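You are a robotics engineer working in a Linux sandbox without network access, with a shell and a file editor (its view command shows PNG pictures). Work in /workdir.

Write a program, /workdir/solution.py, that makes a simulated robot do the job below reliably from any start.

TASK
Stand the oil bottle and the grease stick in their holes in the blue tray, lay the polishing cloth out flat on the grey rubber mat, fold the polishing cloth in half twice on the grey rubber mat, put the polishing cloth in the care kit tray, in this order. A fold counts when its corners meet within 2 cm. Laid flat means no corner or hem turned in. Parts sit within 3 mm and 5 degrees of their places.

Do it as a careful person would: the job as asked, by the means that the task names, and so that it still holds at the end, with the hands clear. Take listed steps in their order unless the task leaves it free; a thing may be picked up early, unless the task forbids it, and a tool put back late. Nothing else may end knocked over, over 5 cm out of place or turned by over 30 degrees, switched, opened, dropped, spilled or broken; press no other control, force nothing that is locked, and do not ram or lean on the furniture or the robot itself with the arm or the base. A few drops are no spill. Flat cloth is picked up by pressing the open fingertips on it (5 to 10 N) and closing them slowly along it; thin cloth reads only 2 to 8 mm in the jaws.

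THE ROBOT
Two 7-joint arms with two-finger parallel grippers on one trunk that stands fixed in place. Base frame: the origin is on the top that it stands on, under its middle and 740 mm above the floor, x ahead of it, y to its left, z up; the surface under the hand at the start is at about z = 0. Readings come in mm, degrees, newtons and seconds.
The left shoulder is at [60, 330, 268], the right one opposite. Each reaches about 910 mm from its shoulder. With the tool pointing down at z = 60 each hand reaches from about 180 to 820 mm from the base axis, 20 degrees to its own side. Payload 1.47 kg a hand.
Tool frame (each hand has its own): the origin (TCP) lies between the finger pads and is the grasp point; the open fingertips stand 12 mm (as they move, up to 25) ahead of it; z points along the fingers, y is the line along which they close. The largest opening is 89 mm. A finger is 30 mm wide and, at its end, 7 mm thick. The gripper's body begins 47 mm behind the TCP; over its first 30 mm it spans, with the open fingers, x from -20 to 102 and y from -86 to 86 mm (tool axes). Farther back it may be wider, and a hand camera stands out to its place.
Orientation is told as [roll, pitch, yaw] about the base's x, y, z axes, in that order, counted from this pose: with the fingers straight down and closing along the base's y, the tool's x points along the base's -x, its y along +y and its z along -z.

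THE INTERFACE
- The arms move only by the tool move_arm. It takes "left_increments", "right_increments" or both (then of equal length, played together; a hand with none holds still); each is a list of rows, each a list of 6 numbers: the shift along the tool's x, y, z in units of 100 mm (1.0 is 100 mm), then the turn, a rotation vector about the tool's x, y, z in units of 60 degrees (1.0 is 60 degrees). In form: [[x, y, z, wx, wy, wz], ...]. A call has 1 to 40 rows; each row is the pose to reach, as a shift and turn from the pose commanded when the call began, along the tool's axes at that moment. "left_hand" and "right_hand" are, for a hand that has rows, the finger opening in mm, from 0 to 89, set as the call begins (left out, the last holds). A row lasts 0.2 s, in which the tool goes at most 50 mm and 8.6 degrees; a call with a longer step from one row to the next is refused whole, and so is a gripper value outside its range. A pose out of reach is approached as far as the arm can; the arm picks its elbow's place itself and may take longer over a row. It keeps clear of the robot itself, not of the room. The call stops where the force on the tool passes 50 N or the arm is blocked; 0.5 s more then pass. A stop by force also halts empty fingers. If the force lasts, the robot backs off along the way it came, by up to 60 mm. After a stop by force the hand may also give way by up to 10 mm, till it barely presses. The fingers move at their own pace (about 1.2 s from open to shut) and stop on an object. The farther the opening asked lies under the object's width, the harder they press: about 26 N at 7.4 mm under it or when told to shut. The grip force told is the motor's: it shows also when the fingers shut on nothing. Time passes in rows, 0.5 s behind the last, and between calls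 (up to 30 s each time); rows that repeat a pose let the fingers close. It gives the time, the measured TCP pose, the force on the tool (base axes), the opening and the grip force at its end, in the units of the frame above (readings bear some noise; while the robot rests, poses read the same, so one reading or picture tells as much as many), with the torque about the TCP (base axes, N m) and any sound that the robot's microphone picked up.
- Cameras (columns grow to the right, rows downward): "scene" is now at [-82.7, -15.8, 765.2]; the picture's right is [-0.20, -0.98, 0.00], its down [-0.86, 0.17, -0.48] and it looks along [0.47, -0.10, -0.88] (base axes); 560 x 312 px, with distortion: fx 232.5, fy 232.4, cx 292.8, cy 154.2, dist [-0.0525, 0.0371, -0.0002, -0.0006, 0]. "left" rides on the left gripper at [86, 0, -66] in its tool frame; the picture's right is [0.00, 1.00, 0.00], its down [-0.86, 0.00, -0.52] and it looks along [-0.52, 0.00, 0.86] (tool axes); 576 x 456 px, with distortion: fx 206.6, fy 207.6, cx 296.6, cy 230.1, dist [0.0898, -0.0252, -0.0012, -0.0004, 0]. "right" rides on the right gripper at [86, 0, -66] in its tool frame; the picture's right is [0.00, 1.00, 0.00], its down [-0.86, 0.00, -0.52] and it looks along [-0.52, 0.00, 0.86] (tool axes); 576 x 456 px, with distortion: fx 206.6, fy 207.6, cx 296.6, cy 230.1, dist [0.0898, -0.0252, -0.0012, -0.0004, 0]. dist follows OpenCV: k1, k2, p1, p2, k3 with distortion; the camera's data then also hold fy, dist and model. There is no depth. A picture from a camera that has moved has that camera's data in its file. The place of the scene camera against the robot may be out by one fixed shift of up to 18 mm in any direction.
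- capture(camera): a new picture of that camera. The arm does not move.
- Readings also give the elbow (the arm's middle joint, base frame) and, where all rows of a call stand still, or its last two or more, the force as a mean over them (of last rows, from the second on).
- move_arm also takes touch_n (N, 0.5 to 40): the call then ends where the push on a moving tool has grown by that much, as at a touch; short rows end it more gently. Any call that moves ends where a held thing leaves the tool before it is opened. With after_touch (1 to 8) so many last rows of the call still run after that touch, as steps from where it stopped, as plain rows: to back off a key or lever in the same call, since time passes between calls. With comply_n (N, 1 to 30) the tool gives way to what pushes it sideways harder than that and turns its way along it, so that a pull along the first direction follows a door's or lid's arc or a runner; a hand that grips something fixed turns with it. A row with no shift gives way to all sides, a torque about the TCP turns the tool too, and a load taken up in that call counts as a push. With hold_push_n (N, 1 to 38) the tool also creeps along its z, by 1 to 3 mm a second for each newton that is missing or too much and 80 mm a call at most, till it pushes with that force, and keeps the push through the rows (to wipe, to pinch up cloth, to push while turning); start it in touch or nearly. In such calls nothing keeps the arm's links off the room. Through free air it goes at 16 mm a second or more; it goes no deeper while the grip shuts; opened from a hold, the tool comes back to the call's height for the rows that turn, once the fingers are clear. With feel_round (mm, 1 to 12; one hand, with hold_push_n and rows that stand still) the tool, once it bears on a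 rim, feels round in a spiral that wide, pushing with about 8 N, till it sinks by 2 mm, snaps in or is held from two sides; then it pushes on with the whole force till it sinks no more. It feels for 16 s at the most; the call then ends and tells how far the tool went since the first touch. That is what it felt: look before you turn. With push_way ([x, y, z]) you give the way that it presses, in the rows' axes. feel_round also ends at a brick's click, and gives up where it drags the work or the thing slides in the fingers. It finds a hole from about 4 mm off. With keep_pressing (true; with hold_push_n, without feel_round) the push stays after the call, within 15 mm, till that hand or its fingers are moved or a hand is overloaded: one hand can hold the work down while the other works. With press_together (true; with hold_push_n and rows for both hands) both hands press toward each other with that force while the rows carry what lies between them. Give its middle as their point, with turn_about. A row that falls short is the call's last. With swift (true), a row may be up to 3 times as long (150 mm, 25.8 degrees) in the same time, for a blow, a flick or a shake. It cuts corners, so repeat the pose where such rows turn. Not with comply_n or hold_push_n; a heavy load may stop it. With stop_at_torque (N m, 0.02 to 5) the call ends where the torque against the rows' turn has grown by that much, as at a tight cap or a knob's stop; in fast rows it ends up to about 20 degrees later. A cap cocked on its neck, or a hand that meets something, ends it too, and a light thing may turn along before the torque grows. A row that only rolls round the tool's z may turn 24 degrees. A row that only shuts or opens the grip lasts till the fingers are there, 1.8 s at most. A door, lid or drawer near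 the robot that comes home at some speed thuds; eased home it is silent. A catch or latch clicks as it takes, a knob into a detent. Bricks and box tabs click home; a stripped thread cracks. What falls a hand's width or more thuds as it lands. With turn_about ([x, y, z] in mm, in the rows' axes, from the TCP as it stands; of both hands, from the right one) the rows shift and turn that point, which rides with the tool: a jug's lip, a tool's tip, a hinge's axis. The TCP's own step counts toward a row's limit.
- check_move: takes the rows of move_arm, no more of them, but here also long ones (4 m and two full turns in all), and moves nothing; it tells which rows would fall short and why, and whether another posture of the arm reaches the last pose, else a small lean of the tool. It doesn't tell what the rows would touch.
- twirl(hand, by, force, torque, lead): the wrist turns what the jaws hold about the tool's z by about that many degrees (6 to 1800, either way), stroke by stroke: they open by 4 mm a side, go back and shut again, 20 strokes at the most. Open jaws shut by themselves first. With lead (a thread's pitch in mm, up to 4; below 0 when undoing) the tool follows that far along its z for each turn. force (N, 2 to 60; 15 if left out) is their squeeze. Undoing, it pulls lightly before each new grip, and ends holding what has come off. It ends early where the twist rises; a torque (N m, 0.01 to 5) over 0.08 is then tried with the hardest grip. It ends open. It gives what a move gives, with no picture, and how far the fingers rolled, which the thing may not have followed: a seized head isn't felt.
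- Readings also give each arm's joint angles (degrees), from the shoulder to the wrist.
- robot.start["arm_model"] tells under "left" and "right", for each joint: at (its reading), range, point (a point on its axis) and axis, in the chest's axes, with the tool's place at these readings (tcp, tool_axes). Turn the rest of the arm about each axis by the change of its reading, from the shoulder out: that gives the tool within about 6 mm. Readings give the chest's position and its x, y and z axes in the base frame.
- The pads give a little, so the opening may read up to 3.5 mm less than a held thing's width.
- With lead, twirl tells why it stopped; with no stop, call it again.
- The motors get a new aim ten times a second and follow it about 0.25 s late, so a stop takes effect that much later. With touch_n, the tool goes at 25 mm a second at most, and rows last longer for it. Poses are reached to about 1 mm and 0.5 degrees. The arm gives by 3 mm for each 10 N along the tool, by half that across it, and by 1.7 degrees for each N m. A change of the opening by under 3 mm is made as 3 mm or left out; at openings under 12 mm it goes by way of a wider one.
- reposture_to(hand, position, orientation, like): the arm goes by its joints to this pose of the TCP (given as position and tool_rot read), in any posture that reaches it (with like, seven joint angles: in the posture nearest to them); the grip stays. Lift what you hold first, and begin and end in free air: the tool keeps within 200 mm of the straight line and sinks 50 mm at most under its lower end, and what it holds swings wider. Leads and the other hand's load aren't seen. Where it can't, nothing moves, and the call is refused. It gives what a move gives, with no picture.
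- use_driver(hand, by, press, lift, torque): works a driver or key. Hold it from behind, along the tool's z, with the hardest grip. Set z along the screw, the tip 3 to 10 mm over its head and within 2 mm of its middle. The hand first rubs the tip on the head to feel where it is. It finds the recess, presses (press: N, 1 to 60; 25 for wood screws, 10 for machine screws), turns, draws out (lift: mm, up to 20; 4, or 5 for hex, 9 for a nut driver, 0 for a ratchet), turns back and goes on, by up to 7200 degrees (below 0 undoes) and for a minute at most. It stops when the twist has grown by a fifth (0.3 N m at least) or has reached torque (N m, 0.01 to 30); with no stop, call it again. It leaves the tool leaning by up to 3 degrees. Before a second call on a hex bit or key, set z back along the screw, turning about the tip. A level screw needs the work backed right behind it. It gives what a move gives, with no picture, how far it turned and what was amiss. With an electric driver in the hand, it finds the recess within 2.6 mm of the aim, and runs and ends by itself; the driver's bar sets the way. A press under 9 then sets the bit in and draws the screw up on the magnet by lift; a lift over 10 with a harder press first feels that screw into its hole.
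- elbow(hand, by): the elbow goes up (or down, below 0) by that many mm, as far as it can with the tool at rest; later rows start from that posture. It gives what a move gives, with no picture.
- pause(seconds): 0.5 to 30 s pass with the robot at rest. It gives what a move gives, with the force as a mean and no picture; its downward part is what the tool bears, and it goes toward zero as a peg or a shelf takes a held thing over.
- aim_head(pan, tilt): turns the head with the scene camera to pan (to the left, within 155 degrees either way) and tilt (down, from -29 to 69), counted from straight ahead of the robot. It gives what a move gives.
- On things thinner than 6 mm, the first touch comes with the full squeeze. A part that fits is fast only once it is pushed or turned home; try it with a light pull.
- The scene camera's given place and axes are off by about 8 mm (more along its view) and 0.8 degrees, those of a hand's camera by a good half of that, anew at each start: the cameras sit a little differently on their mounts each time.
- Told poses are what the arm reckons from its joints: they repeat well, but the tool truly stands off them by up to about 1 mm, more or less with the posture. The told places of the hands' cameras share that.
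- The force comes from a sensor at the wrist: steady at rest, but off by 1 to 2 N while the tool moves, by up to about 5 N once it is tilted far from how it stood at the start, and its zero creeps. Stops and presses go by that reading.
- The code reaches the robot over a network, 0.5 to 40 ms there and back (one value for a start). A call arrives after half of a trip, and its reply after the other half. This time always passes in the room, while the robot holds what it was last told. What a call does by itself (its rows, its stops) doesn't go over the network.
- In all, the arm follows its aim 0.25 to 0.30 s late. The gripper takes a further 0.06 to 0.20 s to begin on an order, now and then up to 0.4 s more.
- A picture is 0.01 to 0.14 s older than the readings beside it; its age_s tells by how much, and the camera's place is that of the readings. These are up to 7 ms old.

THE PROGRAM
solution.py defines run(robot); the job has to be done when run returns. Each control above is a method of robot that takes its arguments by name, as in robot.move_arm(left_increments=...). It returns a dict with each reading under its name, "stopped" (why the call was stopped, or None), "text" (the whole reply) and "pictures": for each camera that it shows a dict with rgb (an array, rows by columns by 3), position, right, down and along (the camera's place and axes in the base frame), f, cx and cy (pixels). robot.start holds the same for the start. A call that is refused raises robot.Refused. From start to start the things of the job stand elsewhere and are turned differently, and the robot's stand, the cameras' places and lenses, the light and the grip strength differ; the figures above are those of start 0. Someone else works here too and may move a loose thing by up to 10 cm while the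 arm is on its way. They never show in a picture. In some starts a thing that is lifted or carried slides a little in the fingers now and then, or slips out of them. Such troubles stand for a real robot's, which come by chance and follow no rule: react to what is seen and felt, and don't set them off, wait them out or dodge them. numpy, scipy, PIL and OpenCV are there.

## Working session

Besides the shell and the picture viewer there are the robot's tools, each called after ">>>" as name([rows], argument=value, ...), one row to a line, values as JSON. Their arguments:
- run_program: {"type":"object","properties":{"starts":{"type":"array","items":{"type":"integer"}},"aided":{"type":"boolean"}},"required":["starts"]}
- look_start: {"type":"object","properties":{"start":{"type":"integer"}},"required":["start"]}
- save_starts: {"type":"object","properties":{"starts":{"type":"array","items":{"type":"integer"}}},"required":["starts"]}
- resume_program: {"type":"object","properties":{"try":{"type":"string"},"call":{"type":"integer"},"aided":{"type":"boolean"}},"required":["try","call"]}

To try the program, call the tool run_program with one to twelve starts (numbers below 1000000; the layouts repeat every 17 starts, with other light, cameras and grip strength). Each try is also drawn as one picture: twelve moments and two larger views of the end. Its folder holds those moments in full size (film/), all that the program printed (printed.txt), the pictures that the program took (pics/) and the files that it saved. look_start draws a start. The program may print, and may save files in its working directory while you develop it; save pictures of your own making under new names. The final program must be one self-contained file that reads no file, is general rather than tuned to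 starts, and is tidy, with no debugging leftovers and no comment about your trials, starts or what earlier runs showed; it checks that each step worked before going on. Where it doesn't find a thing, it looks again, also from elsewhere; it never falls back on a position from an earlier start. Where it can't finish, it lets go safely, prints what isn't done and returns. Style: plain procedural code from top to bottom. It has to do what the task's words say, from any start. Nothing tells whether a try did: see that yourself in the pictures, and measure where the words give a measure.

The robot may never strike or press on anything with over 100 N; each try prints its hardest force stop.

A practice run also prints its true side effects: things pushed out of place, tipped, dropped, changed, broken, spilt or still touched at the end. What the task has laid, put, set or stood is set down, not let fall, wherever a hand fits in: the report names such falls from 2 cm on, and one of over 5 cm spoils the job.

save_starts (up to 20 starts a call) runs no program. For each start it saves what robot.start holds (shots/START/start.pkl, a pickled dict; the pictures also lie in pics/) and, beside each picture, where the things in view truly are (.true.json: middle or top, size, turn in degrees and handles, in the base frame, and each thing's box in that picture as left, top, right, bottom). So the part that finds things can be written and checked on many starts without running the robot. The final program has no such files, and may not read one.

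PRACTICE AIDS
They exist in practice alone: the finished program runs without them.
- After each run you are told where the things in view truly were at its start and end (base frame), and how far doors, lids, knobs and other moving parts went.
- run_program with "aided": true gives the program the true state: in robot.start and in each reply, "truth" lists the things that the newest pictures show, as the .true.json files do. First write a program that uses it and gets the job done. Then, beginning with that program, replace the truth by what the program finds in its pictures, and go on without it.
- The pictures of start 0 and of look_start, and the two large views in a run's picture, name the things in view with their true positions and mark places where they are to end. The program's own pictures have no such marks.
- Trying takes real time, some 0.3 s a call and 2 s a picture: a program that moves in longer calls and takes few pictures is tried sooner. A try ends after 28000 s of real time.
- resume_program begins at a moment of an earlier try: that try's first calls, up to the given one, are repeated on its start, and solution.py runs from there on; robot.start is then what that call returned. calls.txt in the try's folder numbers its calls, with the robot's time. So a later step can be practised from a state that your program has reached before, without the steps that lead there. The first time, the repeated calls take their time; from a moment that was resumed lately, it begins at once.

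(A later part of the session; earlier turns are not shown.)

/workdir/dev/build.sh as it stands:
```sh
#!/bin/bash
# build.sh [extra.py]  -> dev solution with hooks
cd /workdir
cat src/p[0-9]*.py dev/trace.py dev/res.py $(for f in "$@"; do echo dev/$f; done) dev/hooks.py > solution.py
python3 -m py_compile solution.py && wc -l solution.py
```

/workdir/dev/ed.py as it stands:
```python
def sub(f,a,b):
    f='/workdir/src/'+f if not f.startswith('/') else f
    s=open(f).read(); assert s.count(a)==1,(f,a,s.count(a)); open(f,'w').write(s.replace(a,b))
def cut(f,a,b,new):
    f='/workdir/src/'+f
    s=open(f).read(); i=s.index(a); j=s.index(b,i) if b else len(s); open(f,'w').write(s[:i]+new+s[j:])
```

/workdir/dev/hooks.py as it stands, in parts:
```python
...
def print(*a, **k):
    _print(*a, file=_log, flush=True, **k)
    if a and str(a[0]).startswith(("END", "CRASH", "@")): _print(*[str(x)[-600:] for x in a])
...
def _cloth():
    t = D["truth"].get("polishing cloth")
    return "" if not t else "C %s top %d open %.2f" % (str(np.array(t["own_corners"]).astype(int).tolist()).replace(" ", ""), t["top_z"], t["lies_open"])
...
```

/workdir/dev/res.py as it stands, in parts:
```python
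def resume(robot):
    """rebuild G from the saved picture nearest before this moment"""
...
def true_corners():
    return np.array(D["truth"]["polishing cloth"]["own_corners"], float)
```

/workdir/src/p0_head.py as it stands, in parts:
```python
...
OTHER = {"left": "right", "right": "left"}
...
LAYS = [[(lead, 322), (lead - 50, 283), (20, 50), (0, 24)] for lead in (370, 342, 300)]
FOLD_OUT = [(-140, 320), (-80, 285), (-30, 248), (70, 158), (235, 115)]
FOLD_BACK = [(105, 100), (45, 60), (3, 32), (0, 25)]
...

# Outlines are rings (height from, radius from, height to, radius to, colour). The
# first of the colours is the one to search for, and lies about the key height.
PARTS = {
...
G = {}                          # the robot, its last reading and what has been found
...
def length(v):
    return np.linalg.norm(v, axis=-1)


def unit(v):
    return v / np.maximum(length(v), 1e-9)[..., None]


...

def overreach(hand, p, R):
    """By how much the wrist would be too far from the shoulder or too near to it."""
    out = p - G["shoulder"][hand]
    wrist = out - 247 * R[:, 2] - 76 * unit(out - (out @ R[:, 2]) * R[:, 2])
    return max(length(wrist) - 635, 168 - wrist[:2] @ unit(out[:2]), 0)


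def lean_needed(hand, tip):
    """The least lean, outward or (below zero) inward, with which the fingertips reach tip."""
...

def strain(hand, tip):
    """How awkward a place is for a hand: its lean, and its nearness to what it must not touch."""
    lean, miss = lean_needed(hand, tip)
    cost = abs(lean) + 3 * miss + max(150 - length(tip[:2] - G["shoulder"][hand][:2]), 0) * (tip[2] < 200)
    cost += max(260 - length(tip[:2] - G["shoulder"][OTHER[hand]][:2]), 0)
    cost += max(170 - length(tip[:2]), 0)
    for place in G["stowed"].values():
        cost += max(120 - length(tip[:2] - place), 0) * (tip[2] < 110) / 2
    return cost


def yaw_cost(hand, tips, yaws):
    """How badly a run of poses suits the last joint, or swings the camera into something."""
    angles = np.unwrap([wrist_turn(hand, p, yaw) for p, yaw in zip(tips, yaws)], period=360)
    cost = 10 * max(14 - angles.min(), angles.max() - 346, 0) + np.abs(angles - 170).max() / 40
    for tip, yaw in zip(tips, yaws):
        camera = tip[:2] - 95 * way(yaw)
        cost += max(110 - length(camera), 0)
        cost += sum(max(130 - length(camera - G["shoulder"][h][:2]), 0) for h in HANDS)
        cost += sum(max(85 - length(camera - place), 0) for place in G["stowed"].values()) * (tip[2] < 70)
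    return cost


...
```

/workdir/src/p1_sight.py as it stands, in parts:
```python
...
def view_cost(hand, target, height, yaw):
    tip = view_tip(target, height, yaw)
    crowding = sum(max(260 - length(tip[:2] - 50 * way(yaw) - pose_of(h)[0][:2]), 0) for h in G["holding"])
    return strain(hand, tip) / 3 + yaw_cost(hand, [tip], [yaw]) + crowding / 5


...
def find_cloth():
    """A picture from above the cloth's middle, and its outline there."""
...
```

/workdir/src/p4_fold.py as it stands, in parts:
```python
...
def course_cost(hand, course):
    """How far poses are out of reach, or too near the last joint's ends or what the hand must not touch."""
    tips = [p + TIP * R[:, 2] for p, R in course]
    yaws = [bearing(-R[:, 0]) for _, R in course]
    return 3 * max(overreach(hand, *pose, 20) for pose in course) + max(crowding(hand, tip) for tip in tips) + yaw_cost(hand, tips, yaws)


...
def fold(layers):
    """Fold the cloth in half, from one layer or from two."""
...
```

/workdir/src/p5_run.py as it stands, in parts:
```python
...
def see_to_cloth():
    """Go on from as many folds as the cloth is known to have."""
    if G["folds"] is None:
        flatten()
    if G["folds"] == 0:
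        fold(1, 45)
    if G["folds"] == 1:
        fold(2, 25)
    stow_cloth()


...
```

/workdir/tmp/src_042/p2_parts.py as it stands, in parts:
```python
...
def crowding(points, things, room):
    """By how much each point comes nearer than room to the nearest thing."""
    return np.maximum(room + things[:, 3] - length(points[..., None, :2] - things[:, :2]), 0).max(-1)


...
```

```bash
cd /workdir; cat src/p2_parts.py; cat tmp/t6.py dev/load.py dev/res.py dev/trace.py dev/hooks.py dev/x4.py dev/klib.py
```

```text
# ---------------------------------------------------------------- carrying the bottle and the stick

def things_around(name):
    """What a hand with this part has to keep clear of, as rows of x, y, height and radius."""
    things = [(*G["shoulder"][hand][:2], 400, 70) for hand in HANDS]
    for other, part in PARTS.items():
        if other in G["stowed"]:
            things.append((*G["stowed"][other], HOLE_FLOOR + part["height"], part["width"] / 2))
        elif other != name:
            quality, foot, _ = sightings(G["survey"], other)[0]
            things += [(*foot[:2], part["height"], part["width"] / 2)] if quality > 0.6 else []
    outline = cloth_outline(G["survey"], (350, 50), 550, 10, 3)
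    return np.array(things + ([] if outline is None else [(*point, 35, 0) for point in outline[::15]]))


def crowding(points, things, room):
    """By how much each point comes nearer than room to the nearest thing."""
    return np.maximum(room + things[:, 3] - length(points[..., None, :2] - things[:, :2]), 0).max(-1)


def holding_pose(hand, grasp, foot, axis=UP):
    """The hand's pose on a part. It pitches about the line along which the fingers close."""
    hold = foot + grasp["height"] * axis
    turned, pitch = (grasp["turned"], grasp["pitch"]) if axis[2] else (grasp["turned lying"], grasp["pitch"] - 90)
    R = tool(azimuth(hand, hold) + SIDE[hand] * turned) @ turn((0, pitch, 0))
    return hold - grasp["depth"] * R[:, 2], R


def plan_grasp(hand, name, foot, axis, goal, things):
    """The cost and the make of the best grasp that takes a part from where it is to stand at goal."""
    def cost(grasp):
        total = abs(grasp["pitch"]) / 2 + abs(grasp["turned"] - 150) / 30
        total += 5 * max(abs(grasp.get("turned lying", 180) - 180) - 165, 0)
        for p, R in (holding_pose(hand, grasp, foot, axis), holding_pose(hand, grasp, goal)):
            points = (p + GRIPPER @ R.T)[:, None]
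            inside = np.minimum(things[:, 3] - length(points[..., :2] - things[:, :2]), things[:, 2] - points[..., 2])
            total += 5 * overreach(hand, p, R) + 2 * max(inside.max() + 22, 0)
        return total

    if axis[2]:
        grasps = [{"pitch": pitch, "turned": turned, "depth": 12,
                   "height": TRAY_Z + way(abs(pitch)) @ (TIP - 12, 15)}
                  for pitch in range(-32, 33, 8) for turned in range(45, 316, 15)]
    else:
        grasps = [{"pitch": 75, "turned": 180, "depth": 31 - PARTS[name]["width"] / 2, "height": 43,
                   "turned lying": wrist_turn(hand, foot + 43 * axis, bearing(axis) + 180)}]
    best = min(grasps, key=cost)
    return cost(best), best


def plan_route(start, end, things):
    """Places every 20 mm or so of a way over the table, straight or with one bend, that has room to spare."""
    bends = grid((start + end) / 2, 210, 30).reshape(-1, 1, 2)
    count = int(length(end - start) / 50) + 4
    steps = np.arange(1, count + 1)[:, None] / count
    routes = np.concatenate([start + steps * (bends - start), bends + steps * (end - bends)], 1)
    table = (colour(G["survey"], "green", at(routes, 0)) > 0.5) | (ground_height(routes) > 0)
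    cost = length(bends[:, 0] - start) + length(bends[:, 0] - end)
    tight = crowding(routes, things, 55)
    return routes[np.argmin(cost * (1 + (~table).mean(1)) + 20 * tight.max(1) + 20 * tight.mean(1))]


def take_part(hand, name, foot, axis, goal, things):
    """Look at a part from just above it until it stays put, then grip it. Gives the grasp and where it was."""
    part = PARTS[name]
    for _ in range(4):
        grasp = plan_grasp(hand, name, foot, axis, goal, things)[1]
        p, R = holding_pose(hand, grasp, foot, axis)
        travel({hand: (p + HOVER * UP, R)}, grip=part["width"] + 24)
        quality, seen_foot, seen_axis = sightings(capture(hand), name, foot[:2], 150)[0]
        if quality < 0.8:
            raise RuntimeError("the %s is no longer where it was" % name)
        settled = length(seen_foot - foot) < 12 and length(seen_axis - axis) < 0.12
        foot, axis = seen_foot, seen_axis
        if settled:
            break
    else:
        raise RuntimeError("the %s was not seen twice in one place" % name)
    p, R = holding_pose(hand, grasp, foot, axis)
    move({hand: [(p + HOVER * UP, R)]})
    if move({hand: [(p, R)]}, step=5, touch_n=5) and pose_of(hand)[0][2] > p[2] + 4:
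        raise RuntimeError("the fingers touched something beside the %s" % name)
    stay([hand], grip=part["width"] - 9)
    G["holding"][hand] = part["width"] - 6
    check_hold()
    return grasp, foot, axis


def carry(hand, grasp, axis, places, height):
    move({hand: [holding_pose(hand, grasp, at(place, height), axis) for place in places]}, step=25)


def set_down(hand, name, grasp, foot):
    if not move({hand: [holding_pose(hand, grasp, foot - 8 * UP)]}, step=4, touch_n=3):
        raise RuntimeError("the %s did not come to stand" % name)
    open_and_rise(hand, name)


def open_and_rise(hand, name):
    release([hand], PARTS[name]["width"] + 20)
    move({hand: [shifted(hand, HOVER * UP)]}, step=30)


def relay_part(name, foot, axis, things):
    """Stand a part on the mat, where the left hand can take it."""
    spots = grid(G["mat"][0], 160, 40).reshape(-1, 2)
    spot = at(min(spots[beyond_mat(spots) < -60], key=lambda spot: (
        sum(strain(hand, at(spot, 30)) for hand in HANDS) + crowding(spot, things, 120)
        + length(spot - foot[:2]) / 10 + max(length(spot - G["shoulder"]["left"][:2]) - 560, 0))), MAT_Z)
    hand = min(HANDS, key=lambda hand: plan_grasp(hand, name, foot, axis, spot, things)[0] - SIDE[hand] * foot[1] / 10)
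    grasp, foot, axis = take_part(hand, name, foot, axis, spot, things)
    route = [foot[:2], *plan_route(foot[:2], spot[:2], things)]
    over_tray = G["tray"] and beyond_tray(route).min() < 40
    carry(hand, grasp, axis, route, OVER_TRAY + 12 if over_tray else max(foot[2], MAT_Z) + LOW)
    if not axis[2]:
        move({hand: [shifted(hand, 30 * UP), holding_pose(hand, grasp, spot + 18 * UP)]})
    set_down(hand, name, grasp, spot)
    return spot


def held_offset(name, grasp, picture):
    """Where the part in the left hand is seen, against where the grasp would have it."""
    p, R = pose_of("left")
    foot = p + grasp["depth"] * R[:, 2] - grasp["height"] * UP
    quality, seen = fit_upright(picture, name, foot)
    if quality < 0.8 or length(seen - foot[:2]) > 6:
        raise RuntimeError("the %s has slid in the fingers" % name)
    return seen - foot[:2]


def seat_part(name, grasp):
    """With the part held beside its hole: look at both, and lower the one into the other."""
    picture = capture("left")
    contrast, hole = fit_hole(picture, hole_of(name), PARTS[name]["hole"], 12)
    if contrast < 0.4:
        raise RuntimeError("the hole for the %s was not seen" % name)
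    p, R = holding_pose("left", grasp, at(hole - held_offset(name, grasp, picture), HOLE_FLOOR))
    move({"left": [(p + (OVER_TRAY - HOLE_FLOOR) * UP, R)]}, step=20, rest=1)
    move({"left": [(p - 5 * UP, R)]}, step=3, touch_n=4)
    for feel in ({}, {"feel_round": 6}):
        if pose_of("left")[0][2] > p[2] + 6:
            stay(["left"], 8, hold_push_n=10, push_way=(R.T @ -UP).tolist(), **feel)
    check_hold()
    if pose_of("left")[0][2] > p[2] + 10:
        raise RuntimeError("the %s did not go into its hole" % name)


def insert_part(name, foot, things):
    grasp, foot, _ = take_part("left", name, foot, UP, at(hole_of(name), HOLE_FLOOR), things)
    beside = hole_of(name) + 50 * way(azimuth("left", hole_of(name)) + grasp["turned"])
    route = np.r_[[foot[:2]], plan_route(foot[:2], beside, things)]
    gate = max(np.argmax(np.r_[beyond_tray(route[:-1]), 0] < 45) - 1, 0)
    carry("left", grasp, UP, route[:gate + 1], foot[2] + LOW)
    try:
        carry("left", grasp, UP, route[[gate]], OVER_TRAY)
        held_offset(name, grasp, capture("left"))
        carry("left", grasp, UP, route[gate:], OVER_TRAY)
        seat_part(name, grasp)
    except RuntimeError:
        check_hold()
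        here = pose_of("left")[0][:2]
        if length(here - route[gate]) > 20:
            move({"left": [(at(here, OVER_TRAY + 70), pose_of("left")[1])]}, step=15)
            carry("left", grasp, UP, route[gate:length(route - here).argmin() + 1][::-1], OVER_TRAY + 12)
        set_down("left", name, grasp, at(route[gate], 0))
        raise
    open_and_rise("left", name)


def stands_in_hole(name, picture):
    quality, seen = fit_upright(picture, name, at(hole_of(name), HOLE_FLOOR), STRIP_Z - HOLE_FLOOR)
    on_top = fit_upright(picture, name, at(seen + 15 * unit(picture["place"][:2] - seen), STRIP_Z))[0]
    return quality > max(on_top, 0.7) and length(seen - hole_of(name)) < 12


def stow_part(name):
    if G["tray"]:
        find_tray()
    if not (G["tray"] and stands_in_hole(name, G["tray picture"])):
        foot, axis = find_part(name)
        things = things_around(name)
        if not axis[2] or foot[1] < -150 or strain("left", foot + 30 * UP) > 20:
            foot = relay_part(name, foot, axis, things)
        find_tray()
        insert_part(name, foot, things)
        if not stands_in_hole(name, capture("left")):
            raise RuntimeError("the %s is not seen standing in its hole" % name)
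    G["stowed"][name] = hole_of(name)
exec(open('/workdir/dev/load.py').read())
import time
d=pickle.load(open('/workdir/runs/051_start4/v032_l_look_at_cloth-find_cloth-flatt.pkl','rb')); G.update(d['G'])
for mat,st in ((((491,4),45),G['stowed']),(((421,4),45),{}),(((295,200),90),{})):
    G['mat']=(np.array(mat[0],float),mat[1]); G['stowed']=st
    c,a=G['mat']; T=time.time()
    lines=[[c+165*way(a+k),c-165*way(a+k)] for k in (0,90)]
    grips,stations,middle,body=plan_fold(lines,1)
    print(mat,'t%.1f'%(time.time()-T),{h:(g[0].round(),g[2],g[3]) for h,g in grips.items()},middle,round(bearing(body)),[round(course_cost(h,course_of(ridge_pose(g,0,3),stations))) for h,g in grips.items()]); T=time.time()
    grips,stations,middle,body=plan_fold([[middle+82*body,middle-82*body]],2)
    print('    t%.1f'%(time.time()-T),{h:(g[0].round(),g[2],g[3]) for h,g in grips.items()},middle,round(bearing(body)),'roll',round(np.degrees(np.arccos(stations[-1][1][2,2]))),[round(course_cost(h,course_of(ridge_pose(g,0,3),stations))) for h,g in grips.items()])
import pickle, json, glob, time, sys, os
for _f in sorted(glob.glob('/workdir/src/p[0-9]*.py')): exec(open(_f).read())
np.set_printoptions(precision=2, suppress=True, linewidth=200)
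def fresh():
    G.update(mount={c: np.zeros(6) for c in ("left","right","scene")}, gain={c: np.ones(3) for c in ("left","right","scene")},
      shoulder={"left": np.array([60,330,268.]), "right": np.array([60,-330,268.])}, stowed={}, holding={})
fresh()
def shot(i):
    s=pickle.load(open('/workdir/shots/%d/start.pkl'%i,'rb'))
    t={}
    for c in ('left','right','scene'):
        for x in json.load(open('/workdir/shots/%d/pics/000_%s.true.json'%(i,c)))['things'][::-1]: t[x['name']]=x
    return s,t

def resume(robot):
    """rebuild G from the saved picture nearest before this moment"""
    import glob
    t, best = robot.start["t"], None
    for folder in FOLDERS:
        for f in sorted(glob.glob("/workdir/runs/%s/v*.pkl" % folder))[::-1]:
            d = pickle.load(open(f, "rb"))
            if abs(d["reading"]["t"] - t) < 0.25 and length(np.subtract(d["reading"]["left_position"], robot.start["left_position"])) < 2 \
               and length(np.subtract(d["reading"]["right_position"], robot.start["right_position"])) < 2:
                best = f; break
            if d["reading"]["t"] < t - 1: break
        if best: break
    print("@ resumed", best)
    G.update(d["G"]); G.update(robot=robot, reading=robot.start); D["truth"].update({k: v for k, v in d["all"].items() if k not in D["truth"]})
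def true_corners():
    return np.array(D["truth"]["polishing cloth"]["own_corners"], float)

open_trace = "find_mat find_tray held_offset find_part relay_part insert_part stow_part tip_near lower_corner smooth pinch pinch_edge drag_out trail_out plan_relay lay_flat shake_out stretch plan_fold fold folded_corners flatten stow_cloth iron".split()

# ================= dev hooks (not part of the final program) =================
import pickle, time, inspect, sys, traceback
np.set_printoptions(precision=1, suppress=True, linewidth=220, legacy="1.25")
_print, _log = print, open("log.txt", "w")
def print(*a, **k):
    _print(*a, file=_log, flush=True, **k)
    if a and str(a[0]).startswith(("END", "CRASH", "@")): _print(*[str(x)[-600:] for x in a])
D = {"n": 0, "T": time.time(), "truth": {}}
_SKIP = {"play", "move", "stay", "_w", "_move_arm", "_capture", "capture", "travel_together", "press_and_slide", "<module>", "run", "<lambda>", "<genexpr>", "<listcomp>"}
def _who(k=3):
    f, out = sys._getframe(1), []
    while f and len(out) < k:
        if f.f_code.co_name not in _SKIP and f.f_globals is globals(): out.append(f.f_code.co_name)
        f = f.f_back
    return out
def _note(r):
    for t in r.get("truth") or []: D["truth"][t["name"] + ("" if "centre" in t or t["name"] != "care kit tray" else " bay")] = t
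def _cloth():
    t = D["truth"].get("polishing cloth")
    return "" if not t else "C %s top %d open %.2f" % (str(np.array(t["own_corners"]).astype(int).tolist()).replace(" ", ""), t["top_z"], t["lies_open"])
def _parts():
    return " ".join("%s %s t%s" % (n[0], np.array(D["truth"][n]["centre"]).astype(int), D["truth"][n].get("tilt")) for n in ("rail oil bottle", "grease stick") if n in D["truth"])
def _fmt(v):
    if isinstance(v, dict): return "{" + ", ".join("%s: %s" % (k, _fmt(x)) for k, x in v.items()) + "}" if "rgb" not in v and "outline" not in v else "<>"
    if isinstance(v, (list, tuple)): return "(" + ", ".join(_fmt(x) for x in v[:10]) + ")"
    if isinstance(v, np.ndarray): return str(v) if v.size <= 8 else "<%s>" % (v.shape,)
    if isinstance(v, (float, np.floating)): return "%.2f" % v
    return str(v)
class _Robot:
    def __init__(s, r): s.r = r; s.start = r.start; s.Refused = r.Refused; _note(r.start)
    def __getattr__(s, k): return getattr(s.r, k)
    def move_arm(s, **kw):
        r = s.r.move_arm(**kw); _note(r)
        line = "  %.1f %s" % (r["t"], "<".join(_who(2)))
        for h in HANDS:
            if h + "_increments" in kw:
                line += " | %s %s %s F%s g%.1f/%.0f" % (h[0], np.array(r[h + "_position"]), np.array(r[h + "_tool_rot"]).round().astype(int), np.array(r[h + "_contact_force"]).round().astype(int), r[h + "_finger_gap"], r[h + "_grasp_force"])
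        who = _who(9)
        print(line, (r["stopped"] or "")[:90], _parts() if any("part" in w for w in who) else _cloth() if "travel" not in who else "")
        if "short" in r["text"] or "could not" in r["text"]: print("     TEXT", [l for l in r["text"].split("\n") if "short" in l or "could not" in l], r["left_joint angles"], r["right_joint angles"])
        return r
    def capture(s, camera):
        r = s.r.capture(camera=camera); _note(r); D["n"] += 1
        name = "v%03d_%s_%s" % (D["n"], camera[0], "-".join(w for w in _who(4) if w not in ("look_down", "search_pictures"))[:30])
        keep = {k: v for k, v in G.items() if k not in ("robot", "reading")}
        pickle.dump(dict(pic=r["pictures"][camera], cam=camera, truth=r.get("truth"), all=dict(D["truth"]), G=keep, reading={k: v for k, v in G["reading"].items() if k not in ("pictures", "arm_model")}), open(name + ".pkl", "wb"))
        print("  PIC", name)
        return r
def _trace(*names):
    for name in names:
        if name not in globals(): continue
        def make(f, name):
            def _w(*a, **k):
                T = time.process_time()
                try: out = f(*a, **k)
                except RuntimeError as e:
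                    print("!!", name, "raised", e); raise
                print(">>", name, _fmt(a), "->", _fmt(out), "(cpu %.1f, real %.0f)" % (time.process_time() - T, time.time() - D["T"]))
                return out
            return _w
        globals()[name] = make(globals()[name], name)
_run = run
def run(robot):
    try: _run(_Robot(robot))
    except SystemError: print("@ out of time")
    except Exception: print("CRASH", traceback.format_exc())
    print("END", _cloth(), _parts(), "real %.0f" % (time.time() - D["T"]))
_trace(*open_trace)
LIMIT = 760
def pairs():
    c = true_corners(); return "pairs " + " ".join("%.0f" % v for v in sorted(length(c[i] - c[j]) for i in range(4) for j in range(i))[:6])
def _after(name, text):
    f = globals()[name]
    def _w(*a, **k):
        if G["reading"]["t"] > LIMIT and name in ("shake_out", "lay_again"): raise SystemError("time")
        out = f(*a, **k)
        print(text(*a), "t%.0f" % G["reading"]["t"], _cloth(), pairs())
        return out
    globals()[name] = _w
_after("shake_out", lambda *a: "# shaken")
_after("lay_again", lambda *a: "# relaid")
_after("lies_flat", lambda p, o: "# FLAT? " + _fmt(flat_report(p, o)))
_after("fold", lambda n, s: "# FOLD%d" % n)
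_after("stow_cloth", lambda: "# STOWED")
_stow = stow_cloth
def stow_cloth():
    _stow(); find_cloth()
def nose_pose(hand, grip, d, gap, z, pitch0=0):
    corner, inward, yaw = grip
    spot = corner + d * inward
    pitched = (tool(yaw) @ turn((0, pitch, 0)) for pitch in sorted(range(-32, 33, 4), key=abs))
    R = min(pitched, key=lambda R: overreach(hand, at(spot, MAT_Z + TIP), R))
    R = leaning(inward, pitch0) @ R
    return at(spot, z) - tips_ahead(gap) * R[:, 2], R
def nose(grips, d, gaps, push=6):
    travel({h: nose_pose(h, g, d, gaps[0], 70) for h, g in grips.items()}, grip=gaps[0], rest=1, exact=False)
    move({h: [nose_pose(h, g, d, gaps[0], z) for z in (24, 9)] for h, g in grips.items()}, step=25)
    stay(grips, 5, hold_push_n=push)
    for before, gap in itertools.pairwise(gaps):
        z = {h: fingertips(h)[2] + TIP - tips_ahead(before) for h in grips}
        play({h: [nose_pose(h, g, d, o, z[h]) for o in ((before + gap) / 2, gap)] for h, g in grips.items()}, gap, hold_push_n=push)
def index_of(corner):
    return int(np.argmin(length(true_corners()[:, :2] - corner)))
def state(grips, idx):
    c = true_corners()
    return " ".join("%s(%3.0f %3.0f z%2.0f)" % (h[0], *local(c[idx[h], :2], g[0], bearing(g[1])), c[idx[h], 2]) for h, g in grips.items()) + " top %d" % D["truth"]["polishing cloth"]["top_z"]
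def gaps_now(grips): return [reading(h, "finger_gap") for h in grips]
def true_grip(hand, near, turned=0):
    c = true_corners()[:, :2]; k = int(np.argmin(length(c - near)))
    inward = unit(unit(c[(k + 1) % 4] - c[k]) + unit(c[k - 1] - c[k]))
    return (c[k], inward, best_yaw(hand, [at(c[k], 0)], [bearing(inward) + turned]))
def all_state(o, ang):
    c = true_corners()
    return " ".join("(%3.0f %3.0f z%2.0f)" % (*local(p[:2], o, ang), p[2]) for p in c if length(p[:2] - o) < 90)
def report(tag, targets):
    print("@  ", tag, " | ".join(h[0] + " " + all_state(t[0], bearing(t[1])) for h, t in targets.items()), "top", D["truth"]["polishing cloth"]["top_z"])
def flip(layers, targets, lean=0, end_z=5):
    """targets: hand -> (corner, inward)"""
    depth = PINCHES[layers][0] - 1.5
    paths, grips = {}, {}
    top = MAT_Z + 2 * layers * LAYER
    for hand, (corner, inward) in targets.items():
        start, yaw = fingertips(hand)[:2], yaw_now(hand)
        end = corner + depth * inward
        turned = wrap(bearing(-inward) - yaw - G["inward"][hand])
        poses = []
        for t, z in ((0.04, 28), (0.25, 100), (0.5, 122), (0.75, 90), (0.93, 36), (1, top + end_z + 3 - MAT_Z)):
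            poses.append(tip_pose(hand, at(start + t * (end - start), MAT_Z + z), yaw + t * turned))
        grips[hand] = (corner, inward, yaw + turned)
        paths[hand] = poses + [jaws_pose(hand, grips[hand], depth + 1.5, 3, top + end_z)]
    move(paths, step=30, rest=1, exact=False)
    return grips, top
def unroll(grips, layers, top, end_z=5, sweep=50):
    depth = PINCHES[layers][0]
    G["holding"].clear()
    play({h: [jaws_pose(h, g, depth, gap, top + end_z) for gap in (10, 22, 34, 45, 45)] for h, g in grips.items()}, 45)
    report("opened", grips)
    for h in grips: capture(h)
    move({h: [jaws_pose(h, g, depth - sweep, 45, top + end_z)] for h, g in grips.items()}, step=12, exact=False)
    report("swept", grips)
    move({h: [shifted(h, 45 * UP)] for h in grips})
    report("lifted", grips)
    for h in grips: capture(h)
def pinch_true(grips, layers):
    depth, push = PINCHES[layers]
    gap = depth + 12
    travel({hand: jaws_pose(hand, grip, depth, gap, 90) for hand, grip in grips.items()}, grip=gap, rest=1, exact=False)
    press_and_slide(grips, depth, (gap, 38, 25, 14, 0), push, 6 + layers * LAYER, layers * LAYER)
    for hand, (_, inward, yaw) in grips.items():
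        G["holding"][hand], G["inward"][hand] = 1.0, bearing(inward) - yaw
    print("@ pinched", gaps_now(grips)); report("pinch", grips)
def flip_grips(corners, targets, slant):
    """corners/targets: hand -> xy"""
    grips, goals = {}, {}
    for hand in HANDS:
        body = unit(targets[hand] - corners[hand]); outward = unit(corners[hand] - corners[OTHER[hand]])
        inward, back = way(slant) @ [body, -outward], way(slant) @ [-body, -outward]
        yaw = bearing(inward) + 90; turned = wrap(bearing(-back) - bearing(inward))
        tips = [at(corners[hand], 0), at(targets[hand], 0)]
        width = length(corners[hand] - corners[OTHER[hand]])
        yaw = min((yaw, yaw + 180), key=lambda y: yaw_cost(hand, tips, [y, y + turned]) + (way(y + turned / 2) @ outward > 0) * (20 + 5 * max(250 - width, 0)))
        grips[hand], goals[hand] = (corners[hand], inward, yaw), (targets[hand], back)
    return grips, goals
def near_true(p):
    c = true_corners()[:, :2]; return c[np.argmin(length(c - p))]
def pairs():
    c = true_corners(); return "pairs " + " ".join("%.0f" % v for v in sorted(length(c[i] - c[j]) for i in range(4) for j in range(i))[:6])
```

```bash
cd /workdir; cat > tmp/e.py <<'EOF'
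exec(open('dev/ed.py').read())
cut('p0_head.py','FOLD_OUT =','\n# Outlines are rings','''FOLD_LAY = [(185, 170), (160, 130), (25, 45), (0, 24)]
BAY_LAY = [(145, 195), (140, 135), (20, 48), (0, 28)]

# Pinching up a fold line: the gaps that the fingers close through and, by the layers that they take,
# the pitches and half turns that the hands may have and the rolls with which they may lay it down.
RIDGE_GAPS = (62, 50, 38, 25, 12, 0)
RIDGES = {1: ((0, -14, 14), (0, 180), (0,)), 2: ((14,), (0,), (0, 25, 45))}
''')
sub('p0_head.py','def overreach(hand, p, R):','def overreach(hand, p, R, margin=0):')
sub('p0_head.py','return max(length(wrist) - 635, 168 - wrist[:2] @ unit(out[:2]), 0)','return max(length(wrist) - 635 + margin, 168 + margin - wrist[:2] @ unit(out[:2]), 0)')
cut('p0_head.py','def strain(hand, tip):','def yaw_cost','''def nearness(hand, tip):
    """By how much the fingertips are too near the robot's own body or the stowed parts."""
    cost = max(150 - length(tip[:2] - G["shoulder"][hand][:2]), 0) * (tip[2] < 200)
    cost += max(260 - length(tip[:2] - G["shoulder"][OTHER[hand]][:2]), 0)
    cost += max(170 - length(tip[:2]), 0)
    return cost + sum(max(120 - length(tip[:2] - place), 0) for place in G["stowed"].values()) * (tip[2] < 110) / 2


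def strain(hand, tip):
    """How awkward a place is for a hand: its lean, and its nearness to what it must not touch."""
    lean, miss = lean_needed(hand, tip)
    return abs(lean) + 3 * miss + nearness(hand, tip)


''')
sub('p4_fold.py','max(crowding(hand, tip) for tip in tips)','max(nearness(hand, tip) for tip in tips)')
sub('p1_sight.py','    crowding = sum(max(260','    hindrance = sum(max(260')
sub('p1_sight.py','+ crowding / 5','+ hindrance / 5')
sub('p5_run.py','fold(1, 45)','fold(1)')
sub('p5_run.py','fold(2, 25)','fold(2)')
sub('/workdir/dev/x4.py','lambda n, s: "# FOLD%d" % n','lambda n: "# FOLD%d" % n')
EOF
python3 tmp/e.py && python3 tmp/t6.py
```

```text
((491, 4), 45) t1.4 {'left': (array([608., 121.]), 0, 0), 'right': (array([ 374., -113.]), 0, 180)} [491.   4.] 120 [2, 1]
    t1.9 {'left': (array([450.,  75.]), 14, 0), 'right': (array([532., -67.]), 14, 0)} [491.   4.] 30 roll 45 [4, 3]
((421, 4), 45) t0.9 {'left': (array([538., 121.]), 0, 0), 'right': (array([ 304., -113.]), 0, 180)} [421.   4.] 150 [2, 1]
    t1.6 {'left': (array([350.,  45.]), 14, 0), 'right': (array([492., -37.]), 14, 0)} [421. -56.] -120 roll 25 [4, 2]
((295, 200), 90) t1.1 {'left': (array([295., 365.]), 14, 0), 'right': (array([295.,  35.]), 0, 0)} [355. 200.] 0 [65, 4]
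    t2.2 {'left': (array([437., 200.]), 14, 0), 'right': (array([273., 200.]), 14, 0)} [355. 140.] -90 roll 0 [1, 3]
```

```bash
cd /workdir; cat dev/m4.py | head -40; cat > dev/n1.py <<'EOF'
FOLDERS = ["051_start4"]
def pairs():
    c = true_corners(); return "pairs " + " ".join("%.0f" % v for v in sorted(length(c[i] - c[j]) for i in range(4) for j in range(i))[:6])
def run(robot):
    resume(robot)
    for step in (lambda: fold(1), lambda: fold(2), stow_cloth):
        step()
        print("@", "t%.0f" % G["reading"]["t"], _cloth(), pairs())
    find_cloth()
EOF
echo 'open_trace = "find_mat find_tray held_offset find_part relay_part insert_part stow_part tip_near smooth pinch pinch_edge drag_out trail_out plan_relay lay_flat shake_out stretch plan_fold fold hem_ahead edge_middle flatten stow_cloth".split()' > dev/trace.py; dev/build.sh n1.py
```

```text
FOLDERS = ["055_start4"]
def run(robot):
    resume(robot)
    O, M, along, facing = strip_frame(way(45))
    yaw, gap = bearing(along), 64
    travel({"left": edge_pose("left", M, yaw, gap, 40, 22), "right": edge_pose("right", O, yaw + 180, gap, 40, 12)}, grip=gap, rest=1)
    off = edge_near("left", M, yaw, gap, MAT_Z + 2.5); print("@ edge", off)
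    push_back("left", M + off.max() * along, yaw, gap, 22, 8, 32)
    off = edge_near("left", M, yaw, gap, MAT_Z + 1.5); print("@ edge", off)
    edge_close({"left": (M + (off.max() + 4) * along, yaw, 22), "right": (O - 2 * along, yaw + 180, 12)}, (64, 51, 38, 25, 12, 0), 6)
    lay_square(O, M, along, facing)
1700 solution.py
```

>>> resume_program(try="051_start4", call=139, aided=true)

```text
start 4: the program ran to its end; ended at 300 s after 22 calls; force stops 0; side effects: none; picture: runs/060_start4/film.png
truly, at the start (base frame, mm): rail oil bottle middle [424.0, -268.0, 47.0], turned 171.0 degrees; grease stick middle [254.0, -351.0, 32.0], turned 160.0 degrees; polishing cloth middle [185.0, -189.0, 21.0], its own corners [[85.0, -235.0, 1.0], [143.0, -126.0, 1.0], [287.0, -209.0, 1.0], [263.0, -322.0, 1.0]], 32% lying open; grey rubber mat top [491.0, 4.0, 3.0], turned 45.0 degrees; care kit tray top [767.0, 223.0, 4.0], turned 45.0 degrees
truly, at the end (base frame, mm): rail oil bottle middle [616.0, 278.0, 53.0], turned -119.0 degrees; grease stick middle [712.0, 374.0, 38.0], turned -105.0 degrees; polishing cloth middle [491.0, 5.0, 5.0], its own corners [[612.0, 158.0, 4.0], [580.0, 157.0, 4.0], [304.0, -36.0, 6.0], [314.0, 4.0, 7.0]], 53% lying open; grey rubber mat top [491.0, 4.0, 3.0], turned 45.0 degrees; care kit tray top [767.0, 223.0, 4.0], turned 45.0 degrees; care kit tray middle [746.0, 244.0, 15.0], turned 45.0 degrees
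@ resumed /workdir/runs/051_start4/v032_l_look_at_cloth-find_cloth-flatt.pkl
@ lying [7. 7. 8. 8.] 0.9750106600831643
@ t293 C [[612,158,4],[580,157,4],[304,-36,6],[314,4,7]] top 20 open 0.53 pairs 32 41 307 335 337 364
@ lying [10. 10. 31. 31.] 0.9087376332549632
CRASH .py", line 1629, in run
    step()
    ~~~~^^
  File "solution.py", line 1628, in <lambda>
    for step in (lambda: fold(1), lambda: fold(2), stow_cloth):
                                          ~~~~^^^
  File "solution.py", line 1687, in _w
    try: out = f(*a, **k)
               ~^^^^^^^^^
  File "solution.py", line 1520, in fold
    box, outline = lying_as((CLOTH / layers, CLOTH))
                   ~~~~~~~~^^^^^^^^^^^^^^^^^^^^^^^^^
  File "solution.py", line 1505, in lying_as
    raise RuntimeError("the cloth does not lie as it should")
RuntimeError: the cloth does not lie as it should

END C [[612,158,4],[580,157,4],[304,-36,6],[314,4,7]] top 20 open 0.53 r [616 278  53] t0 g [712 374  38] t0 real 85
```

```bash
cd /workdir; cut -c1-330 runs/060_start4/log.txt; ls runs/060_start4; cat dev/tv2.py dev/crop.py
```

```text
@ resumed /workdir/runs/051_start4/v032_l_look_at_cloth-find_cloth-flatt.pkl
  267.1 move_arm<travel | l [492.3 -54.7 345.4] [ 0  0 90] F[0 0 0] g88.7/0  
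  PIC v001_l_look_at_cloth-find_cloth-lying
@ lying [7. 7. 8. 8.] 0.9750106600831643
>> edge_middle ([[ 260.8   11.7]
 [ 495.9 -230.9]
 [ 737.7    3.4]
 [ 502.6  246. ]], <(1329, 2)>, [ 0.7 -0.7]) -> ([ 615.1 -112.1], [-0.7  0.7]) (cpu 0.0, real 5)
>> edge_middle ([[ 260.8   11.7]
 [ 495.9 -230.9]
 [ 737.7    3.4]
 [ 502.6  246. ]], <(1329, 2)>, [-0.7  0.7]) -> ([382.1 128.4], [ 0.7 -0.7]) (cpu 0.0, real 5)
>> edge_middle ([[ 260.8   11.7]
 [ 495.9 -230.9]
 [ 737.7    3.4]
 [ 502.6  246. ]], <(1329, 2)>, [0.7 0.7]) -> ([617.1 121.7], [-0.7 -0.7]) (cpu 0.0, real 5)
>> edge_middle ([[ 260.8   11.7]
 [ 495.9 -230.9]
 [ 737.7    3.4]
 [ 502.6  246. ]], <(1329, 2)>, [-0.7 -0.7]) -> ([ 379.3 -108.6], [0.7 0.7]) (cpu 0.0, real 5)
>> plan_fold ((([ 615.1 -112.1], [382.1 128.4]), ([617.1 121.7], [ 379.3 -108.6])), 1) -> ({left: ([617.1 121.7], [-0.7 -0.7], 0, 0), right: ([ 379.3 -108.6], [0.7 0.7], 0, 180)}, (([498.2   6.5   3. ], <(3, 3)>), ([498.2   6.5 173. ], <(3, 3)>), ([474.9  42.1 173. ], <(3, 3)>), ([451.   78.7 173. ], <(3, 3)>), ([427.7 114.2 173
  272.6 move_arm<travel | l [635.3 138.2 128.9] [   0    0 -136] F[0 0 0] g61.9/0 | r [ 361.3 -125.8  131.5] [   0    0 -136] F[0 0 0] g61.9/0  
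  273.7 move_arm<hover_over | l [606.3 111.1  62.3] [   0    0 -136] F[0 0 0] g61.9/0 | r [391.2 -97.5  62.9] [   0    0 -136] F[0 0 0] g61.9/0  C [[506,247,4],[732,4,10],[496,-232,4],[265,12,8]] top 10 open 1.00
  PIC v002_l_hem_ahead-fold
>> hem_ahead (left, ([617.1 121.7], [-0.7 -0.7], 0, 0), 62) -> -1.62 (cpu 0.1, real 15)
  PIC v003_r_hem_ahead-fold
>> hem_ahead (right, ([ 379.3 -108.6], [0.7 0.7], 0, 180), 62) -> -0.12 (cpu 0.1, real 16)
  275.1 move_arm<press_down | l [602.  107.8  30.1] [   0    0 -136] F[0 0 0] g61.9/0 | r [394.7 -93.3  29.5] [   0    0 -136] F[ 0 -1  0] g61.9/0  C [[506,247,4],[732,4,10],[496,-232,4],[265,12,8]] top 10 open 1.00
  276.6 move_arm<press_down | l [603.1 107.   25.1] [   0    0 -136] F[-3  0  6] g62.9/2 | r [395.2 -93.7  25.3] [   0    0 -136] F[-1 -2  6] g62.3/1  C [[506,247,4],[732,4,10],[496,-232,4],[265,12,8]] top 10 open 1.00
  278.1 move_arm<shift_pressed | l [603.3 108.   27.5] [   0    0 -136] F[-2  1  6] g50.0/3 | r [395.9 -92.5  27.3] [   0    0 -136] F[-1 -1  7] g50.4/3  C [[511,243,4],[731,6,10],[492,-229,4],[268,10,8]] top 11 open 0.99
  279.6 move_arm<shift_pressed | l [602.5 108.1  28.9] [   0    0 -136] F[0 2 6] g37.6/2 | r [395.2 -92.4  29.1] [   0    0 -136] F[1 1 5] g37.6/2  C [[515,239,4],[729,9,10],[486,-224,4],[273,6,8]] top 17 open 0.97
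  281.1 move_arm<shift_pressed | l [602.2 107.4  29.8] [   0    0 -136] F[-1  1  6] g24.9/2 | r [395.5 -93.1  29.7] [   0    0 -136] F[0 0 7] g24.9/3  C [[520,234,4],[728,7,10],[481,-221,4],[277,1,8]] top 20 open 0.94
  282.6 move_arm<shift_pressed | l [603.3 106.8  29.9] [   0    0 -136] F[1 0 5] g11.2/0 | r [395.5 -93.9  30.1] [   0    0 -136] F[2 0 5] g12.0/3  C [[529,229,4],[724,7,11],[475,-218,4],[281,0,8]] top 19 open 0.89
  284.0 move_arm<shift_pressed | l [601.6 107.9  29.3] [   0    0 -136] F[0 0 6] g2.9/12 | r [395.2 -93.5  29.6] [   0    0 -136] F[2 0 4] g2.9/9  C [[533,228,4],[712,11,10],[458,-210,4],[282,2,8]] top 22 open 0.85
  287.4 move_arm<lay_down | l [552.7 186.4 193.6] [   0    0 -150] F[-1 -1  0] g2.9/12 | r [301.   41.4 194. ] [   0    0 -150] F[2 0 0] g2.9/9  C [[586,198,40],[564,175,18],[271,23,40],[293,39,19]] top 185 open 0.11
  290.4 move_arm<lay_down | l [647.   28.1  51.3] [   0    0 -150] F[-2 -1  0] g2.9/12 | r [ 395.2 -117.7   51. ] [   0    0 -150] F[2 1 0] g2.9/10  C [[612,158,4],[580,157,4],[304,-36,6],[313,4,7]] top 42 open 0.47
  292.1 move_arm<release | l [647.   28.1  51.3] [   0    0 -150] F[0 0 0] g35.5/0 | r [ 394.8 -117.7   50.9] [   0    0 -150] F[0 0 0] g35.9/0  C [[612,158,4],[580,157,4],[304,-36,6],[314,4,7]] top 39 open 0.52
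  293.1 move_arm<lay_down | l [646.5  27.8 100.6] [   0    0 -150] F[ 0  0 -1] g35.5/0 | r [ 394.9 -118.3  101.1] [   0    0 -150] F[0 0 0] g35.9/0  C [[612,158,4],[580,157,4],[304,-36,6],[314,4,7]] top 20 open 0.53
>> fold (1) -> None (cpu 1.5, real 77)
@ t293 C [[612,158,4],[580,157,4],[304,-36,6],[314,4,7]] top 20 open 0.53 pairs 32 41 307 335 337 364
  294.0 move_arm<travel | r [ 394.8 -117.6  150.4] [   0    0 -150] F[0 0 0] g35.9/0  
  296.8 move_arm<travel | r [ 402.3 -490.4  301. ] [  0   0 152] F[0 0 0] g88.7/0  
  297.8 move_arm<travel | l [646.8  28.5 150.2] [   0    0 -150] F[ 1 -1 -1] g35.5/0  
  299.5 move_arm<travel | l [541.2  33.3 344.9] [   0    0 -150] F[0 0 0] g88.3/0  
  PIC v004_l_look_at_cloth-find_cloth-lying
@ lying [10. 10. 31. 31.] 0.9087376332549632
!! fold raised the cloth does not lie as it should
CRASH Traceback (most recent call last):
  File "solution.py", line 1696, in run
    try: _run(_Robot(robot))
         ~~~~^^^^^^^^^^^^^^^
  File "solution.py", line 1629, in run
    step()
    ~~~~^^
  File "solution.py", line 1628, in <lambda>
    for step in (lambda: fold(1), lambda: fold(2), stow_cloth):
                                          ~~~~^^^
  File "solution.py", line 1687, in _w
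    try: out = f(*a, **k)
               ~^^^^^^^^^
  File "solution.py", line 1520, in fold
    box, outline = lying_as((CLOTH / layers, CLOTH))
                   ~~~~~~~~^^^^^^^^^^^^^^^^^^^^^^^^^
  File "solution.py", line 1505, in lying_as
    raise RuntimeError("the cloth does not lie as it should")
RuntimeError: the cloth does not lie as it should

END C [[612,158,4],[580,157,4],[304,-36,6],[314,4,7]] top 20 open 0.53 r [616 278  53] t0 g [712 374  38] t0 real 85
calls.txt
film
film.png
log.txt
pics
printed.txt
solution.py
v001_l_look_at_cloth-find_cloth-lying.pkl
v002_l_hem_ahead-fold.pkl
v003_r_hem_ahead-fold.pkl
v004_l_look_at_cloth-find_cloth-lying.pkl
# tv2.py cols half cell files... -> tmp/a.png top views about the true cloth centre (x up, y left)
exec(open('/workdir/dev/load.py').read())
def view(f,half,cell,mid=None,z=4):
    d=pickle.load(open(f,'rb')); G.update(d['G']); pic=prepared(d['pic'],d['cam'])
    t=[x for x in d['truth'] or [] if x['name']=='polishing cloth']
    t=t[0] if t else d['all'].get('polishing cloth')
    if mid is None: mid=t['centre'][:2] if t and half>150 else d['reading'][d['cam']+'_position'][:2] if t else G['cloth']
    ground=grid(mid,half,cell); rc=project(pic,at(ground,z))
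    im=np.stack([map_coordinates(pic['rgb'][...,k],rc,order=1) for k in (2,1,0)],-1).clip(0,255).astype(np.uint8).copy()
    for k,c in enumerate(t['own_corners'] if t else []):
        cv2.circle(im,tuple(np.int32(np.round((np.array(c[:2])-ground[0,0])/cell))[::-1].tolist()),4,[(0,0,255),(255,0,0),(255,0,255),(0,0,0)][k],1,cv2.LINE_AA)
    im=im[::-1,::-1].copy()
    lab=f.split('/')[-2].replace('_start',':')+' '+os.path.basename(f)[1:6]+' '+os.path.basename(f)[7:-4].replace('look_at_cloth-','')[:14]
    cv2.putText(im,lab,(3,12),0,0.4,(0,0,0),3);cv2.putText(im,lab,(3,12),0,0.4,(255,255,255),1)
    return im
def sheet(ims,cols):
    while len(ims)%cols: ims.append(np.zeros_like(ims[0]))
    cv2.imwrite('/workdir/tmp/a.png',np.vstack([np.hstack(ims[k:k+cols]) for k in range(0,len(ims),cols)]))
if __name__=='__main__' and len(sys.argv)>4:
    sheet([view(f,float(sys.argv[2]),float(sys.argv[3])) for f in sys.argv[4:]],int(sys.argv[1]))
# crop.py cols scale files -> tmp/a.png : crops around the fingertips of hand pictures
import sys,pickle,cv2,numpy as np,os
cols=int(sys.argv[1]); sc=float(sys.argv[2]); ims=[]
for f in sys.argv[3:]:
    im=pickle.load(open(f,'rb'))['pic']['rgb'][110:350,160:430,::-1]; im=cv2.resize(im,None,fx=sc,fy=sc,interpolation=cv2.INTER_CUBIC)
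    lab=f.split('/')[-2].replace('_start',':')+' '+os.path.basename(f)[1:6]; cv2.putText(im,lab,(3,12),0,0.45,(0,0,0),3);cv2.putText(im,lab,(3,12),0,0.45,(255,255,255),1); ims.append(im)
while len(ims)%cols: ims.append(np.zeros_like(ims[0]))
cv2.imwrite('/workdir/tmp/a.png',np.vstack([np.hstack(ims[k:k+cols]) for k in range(0,len(ims),cols)]))
```

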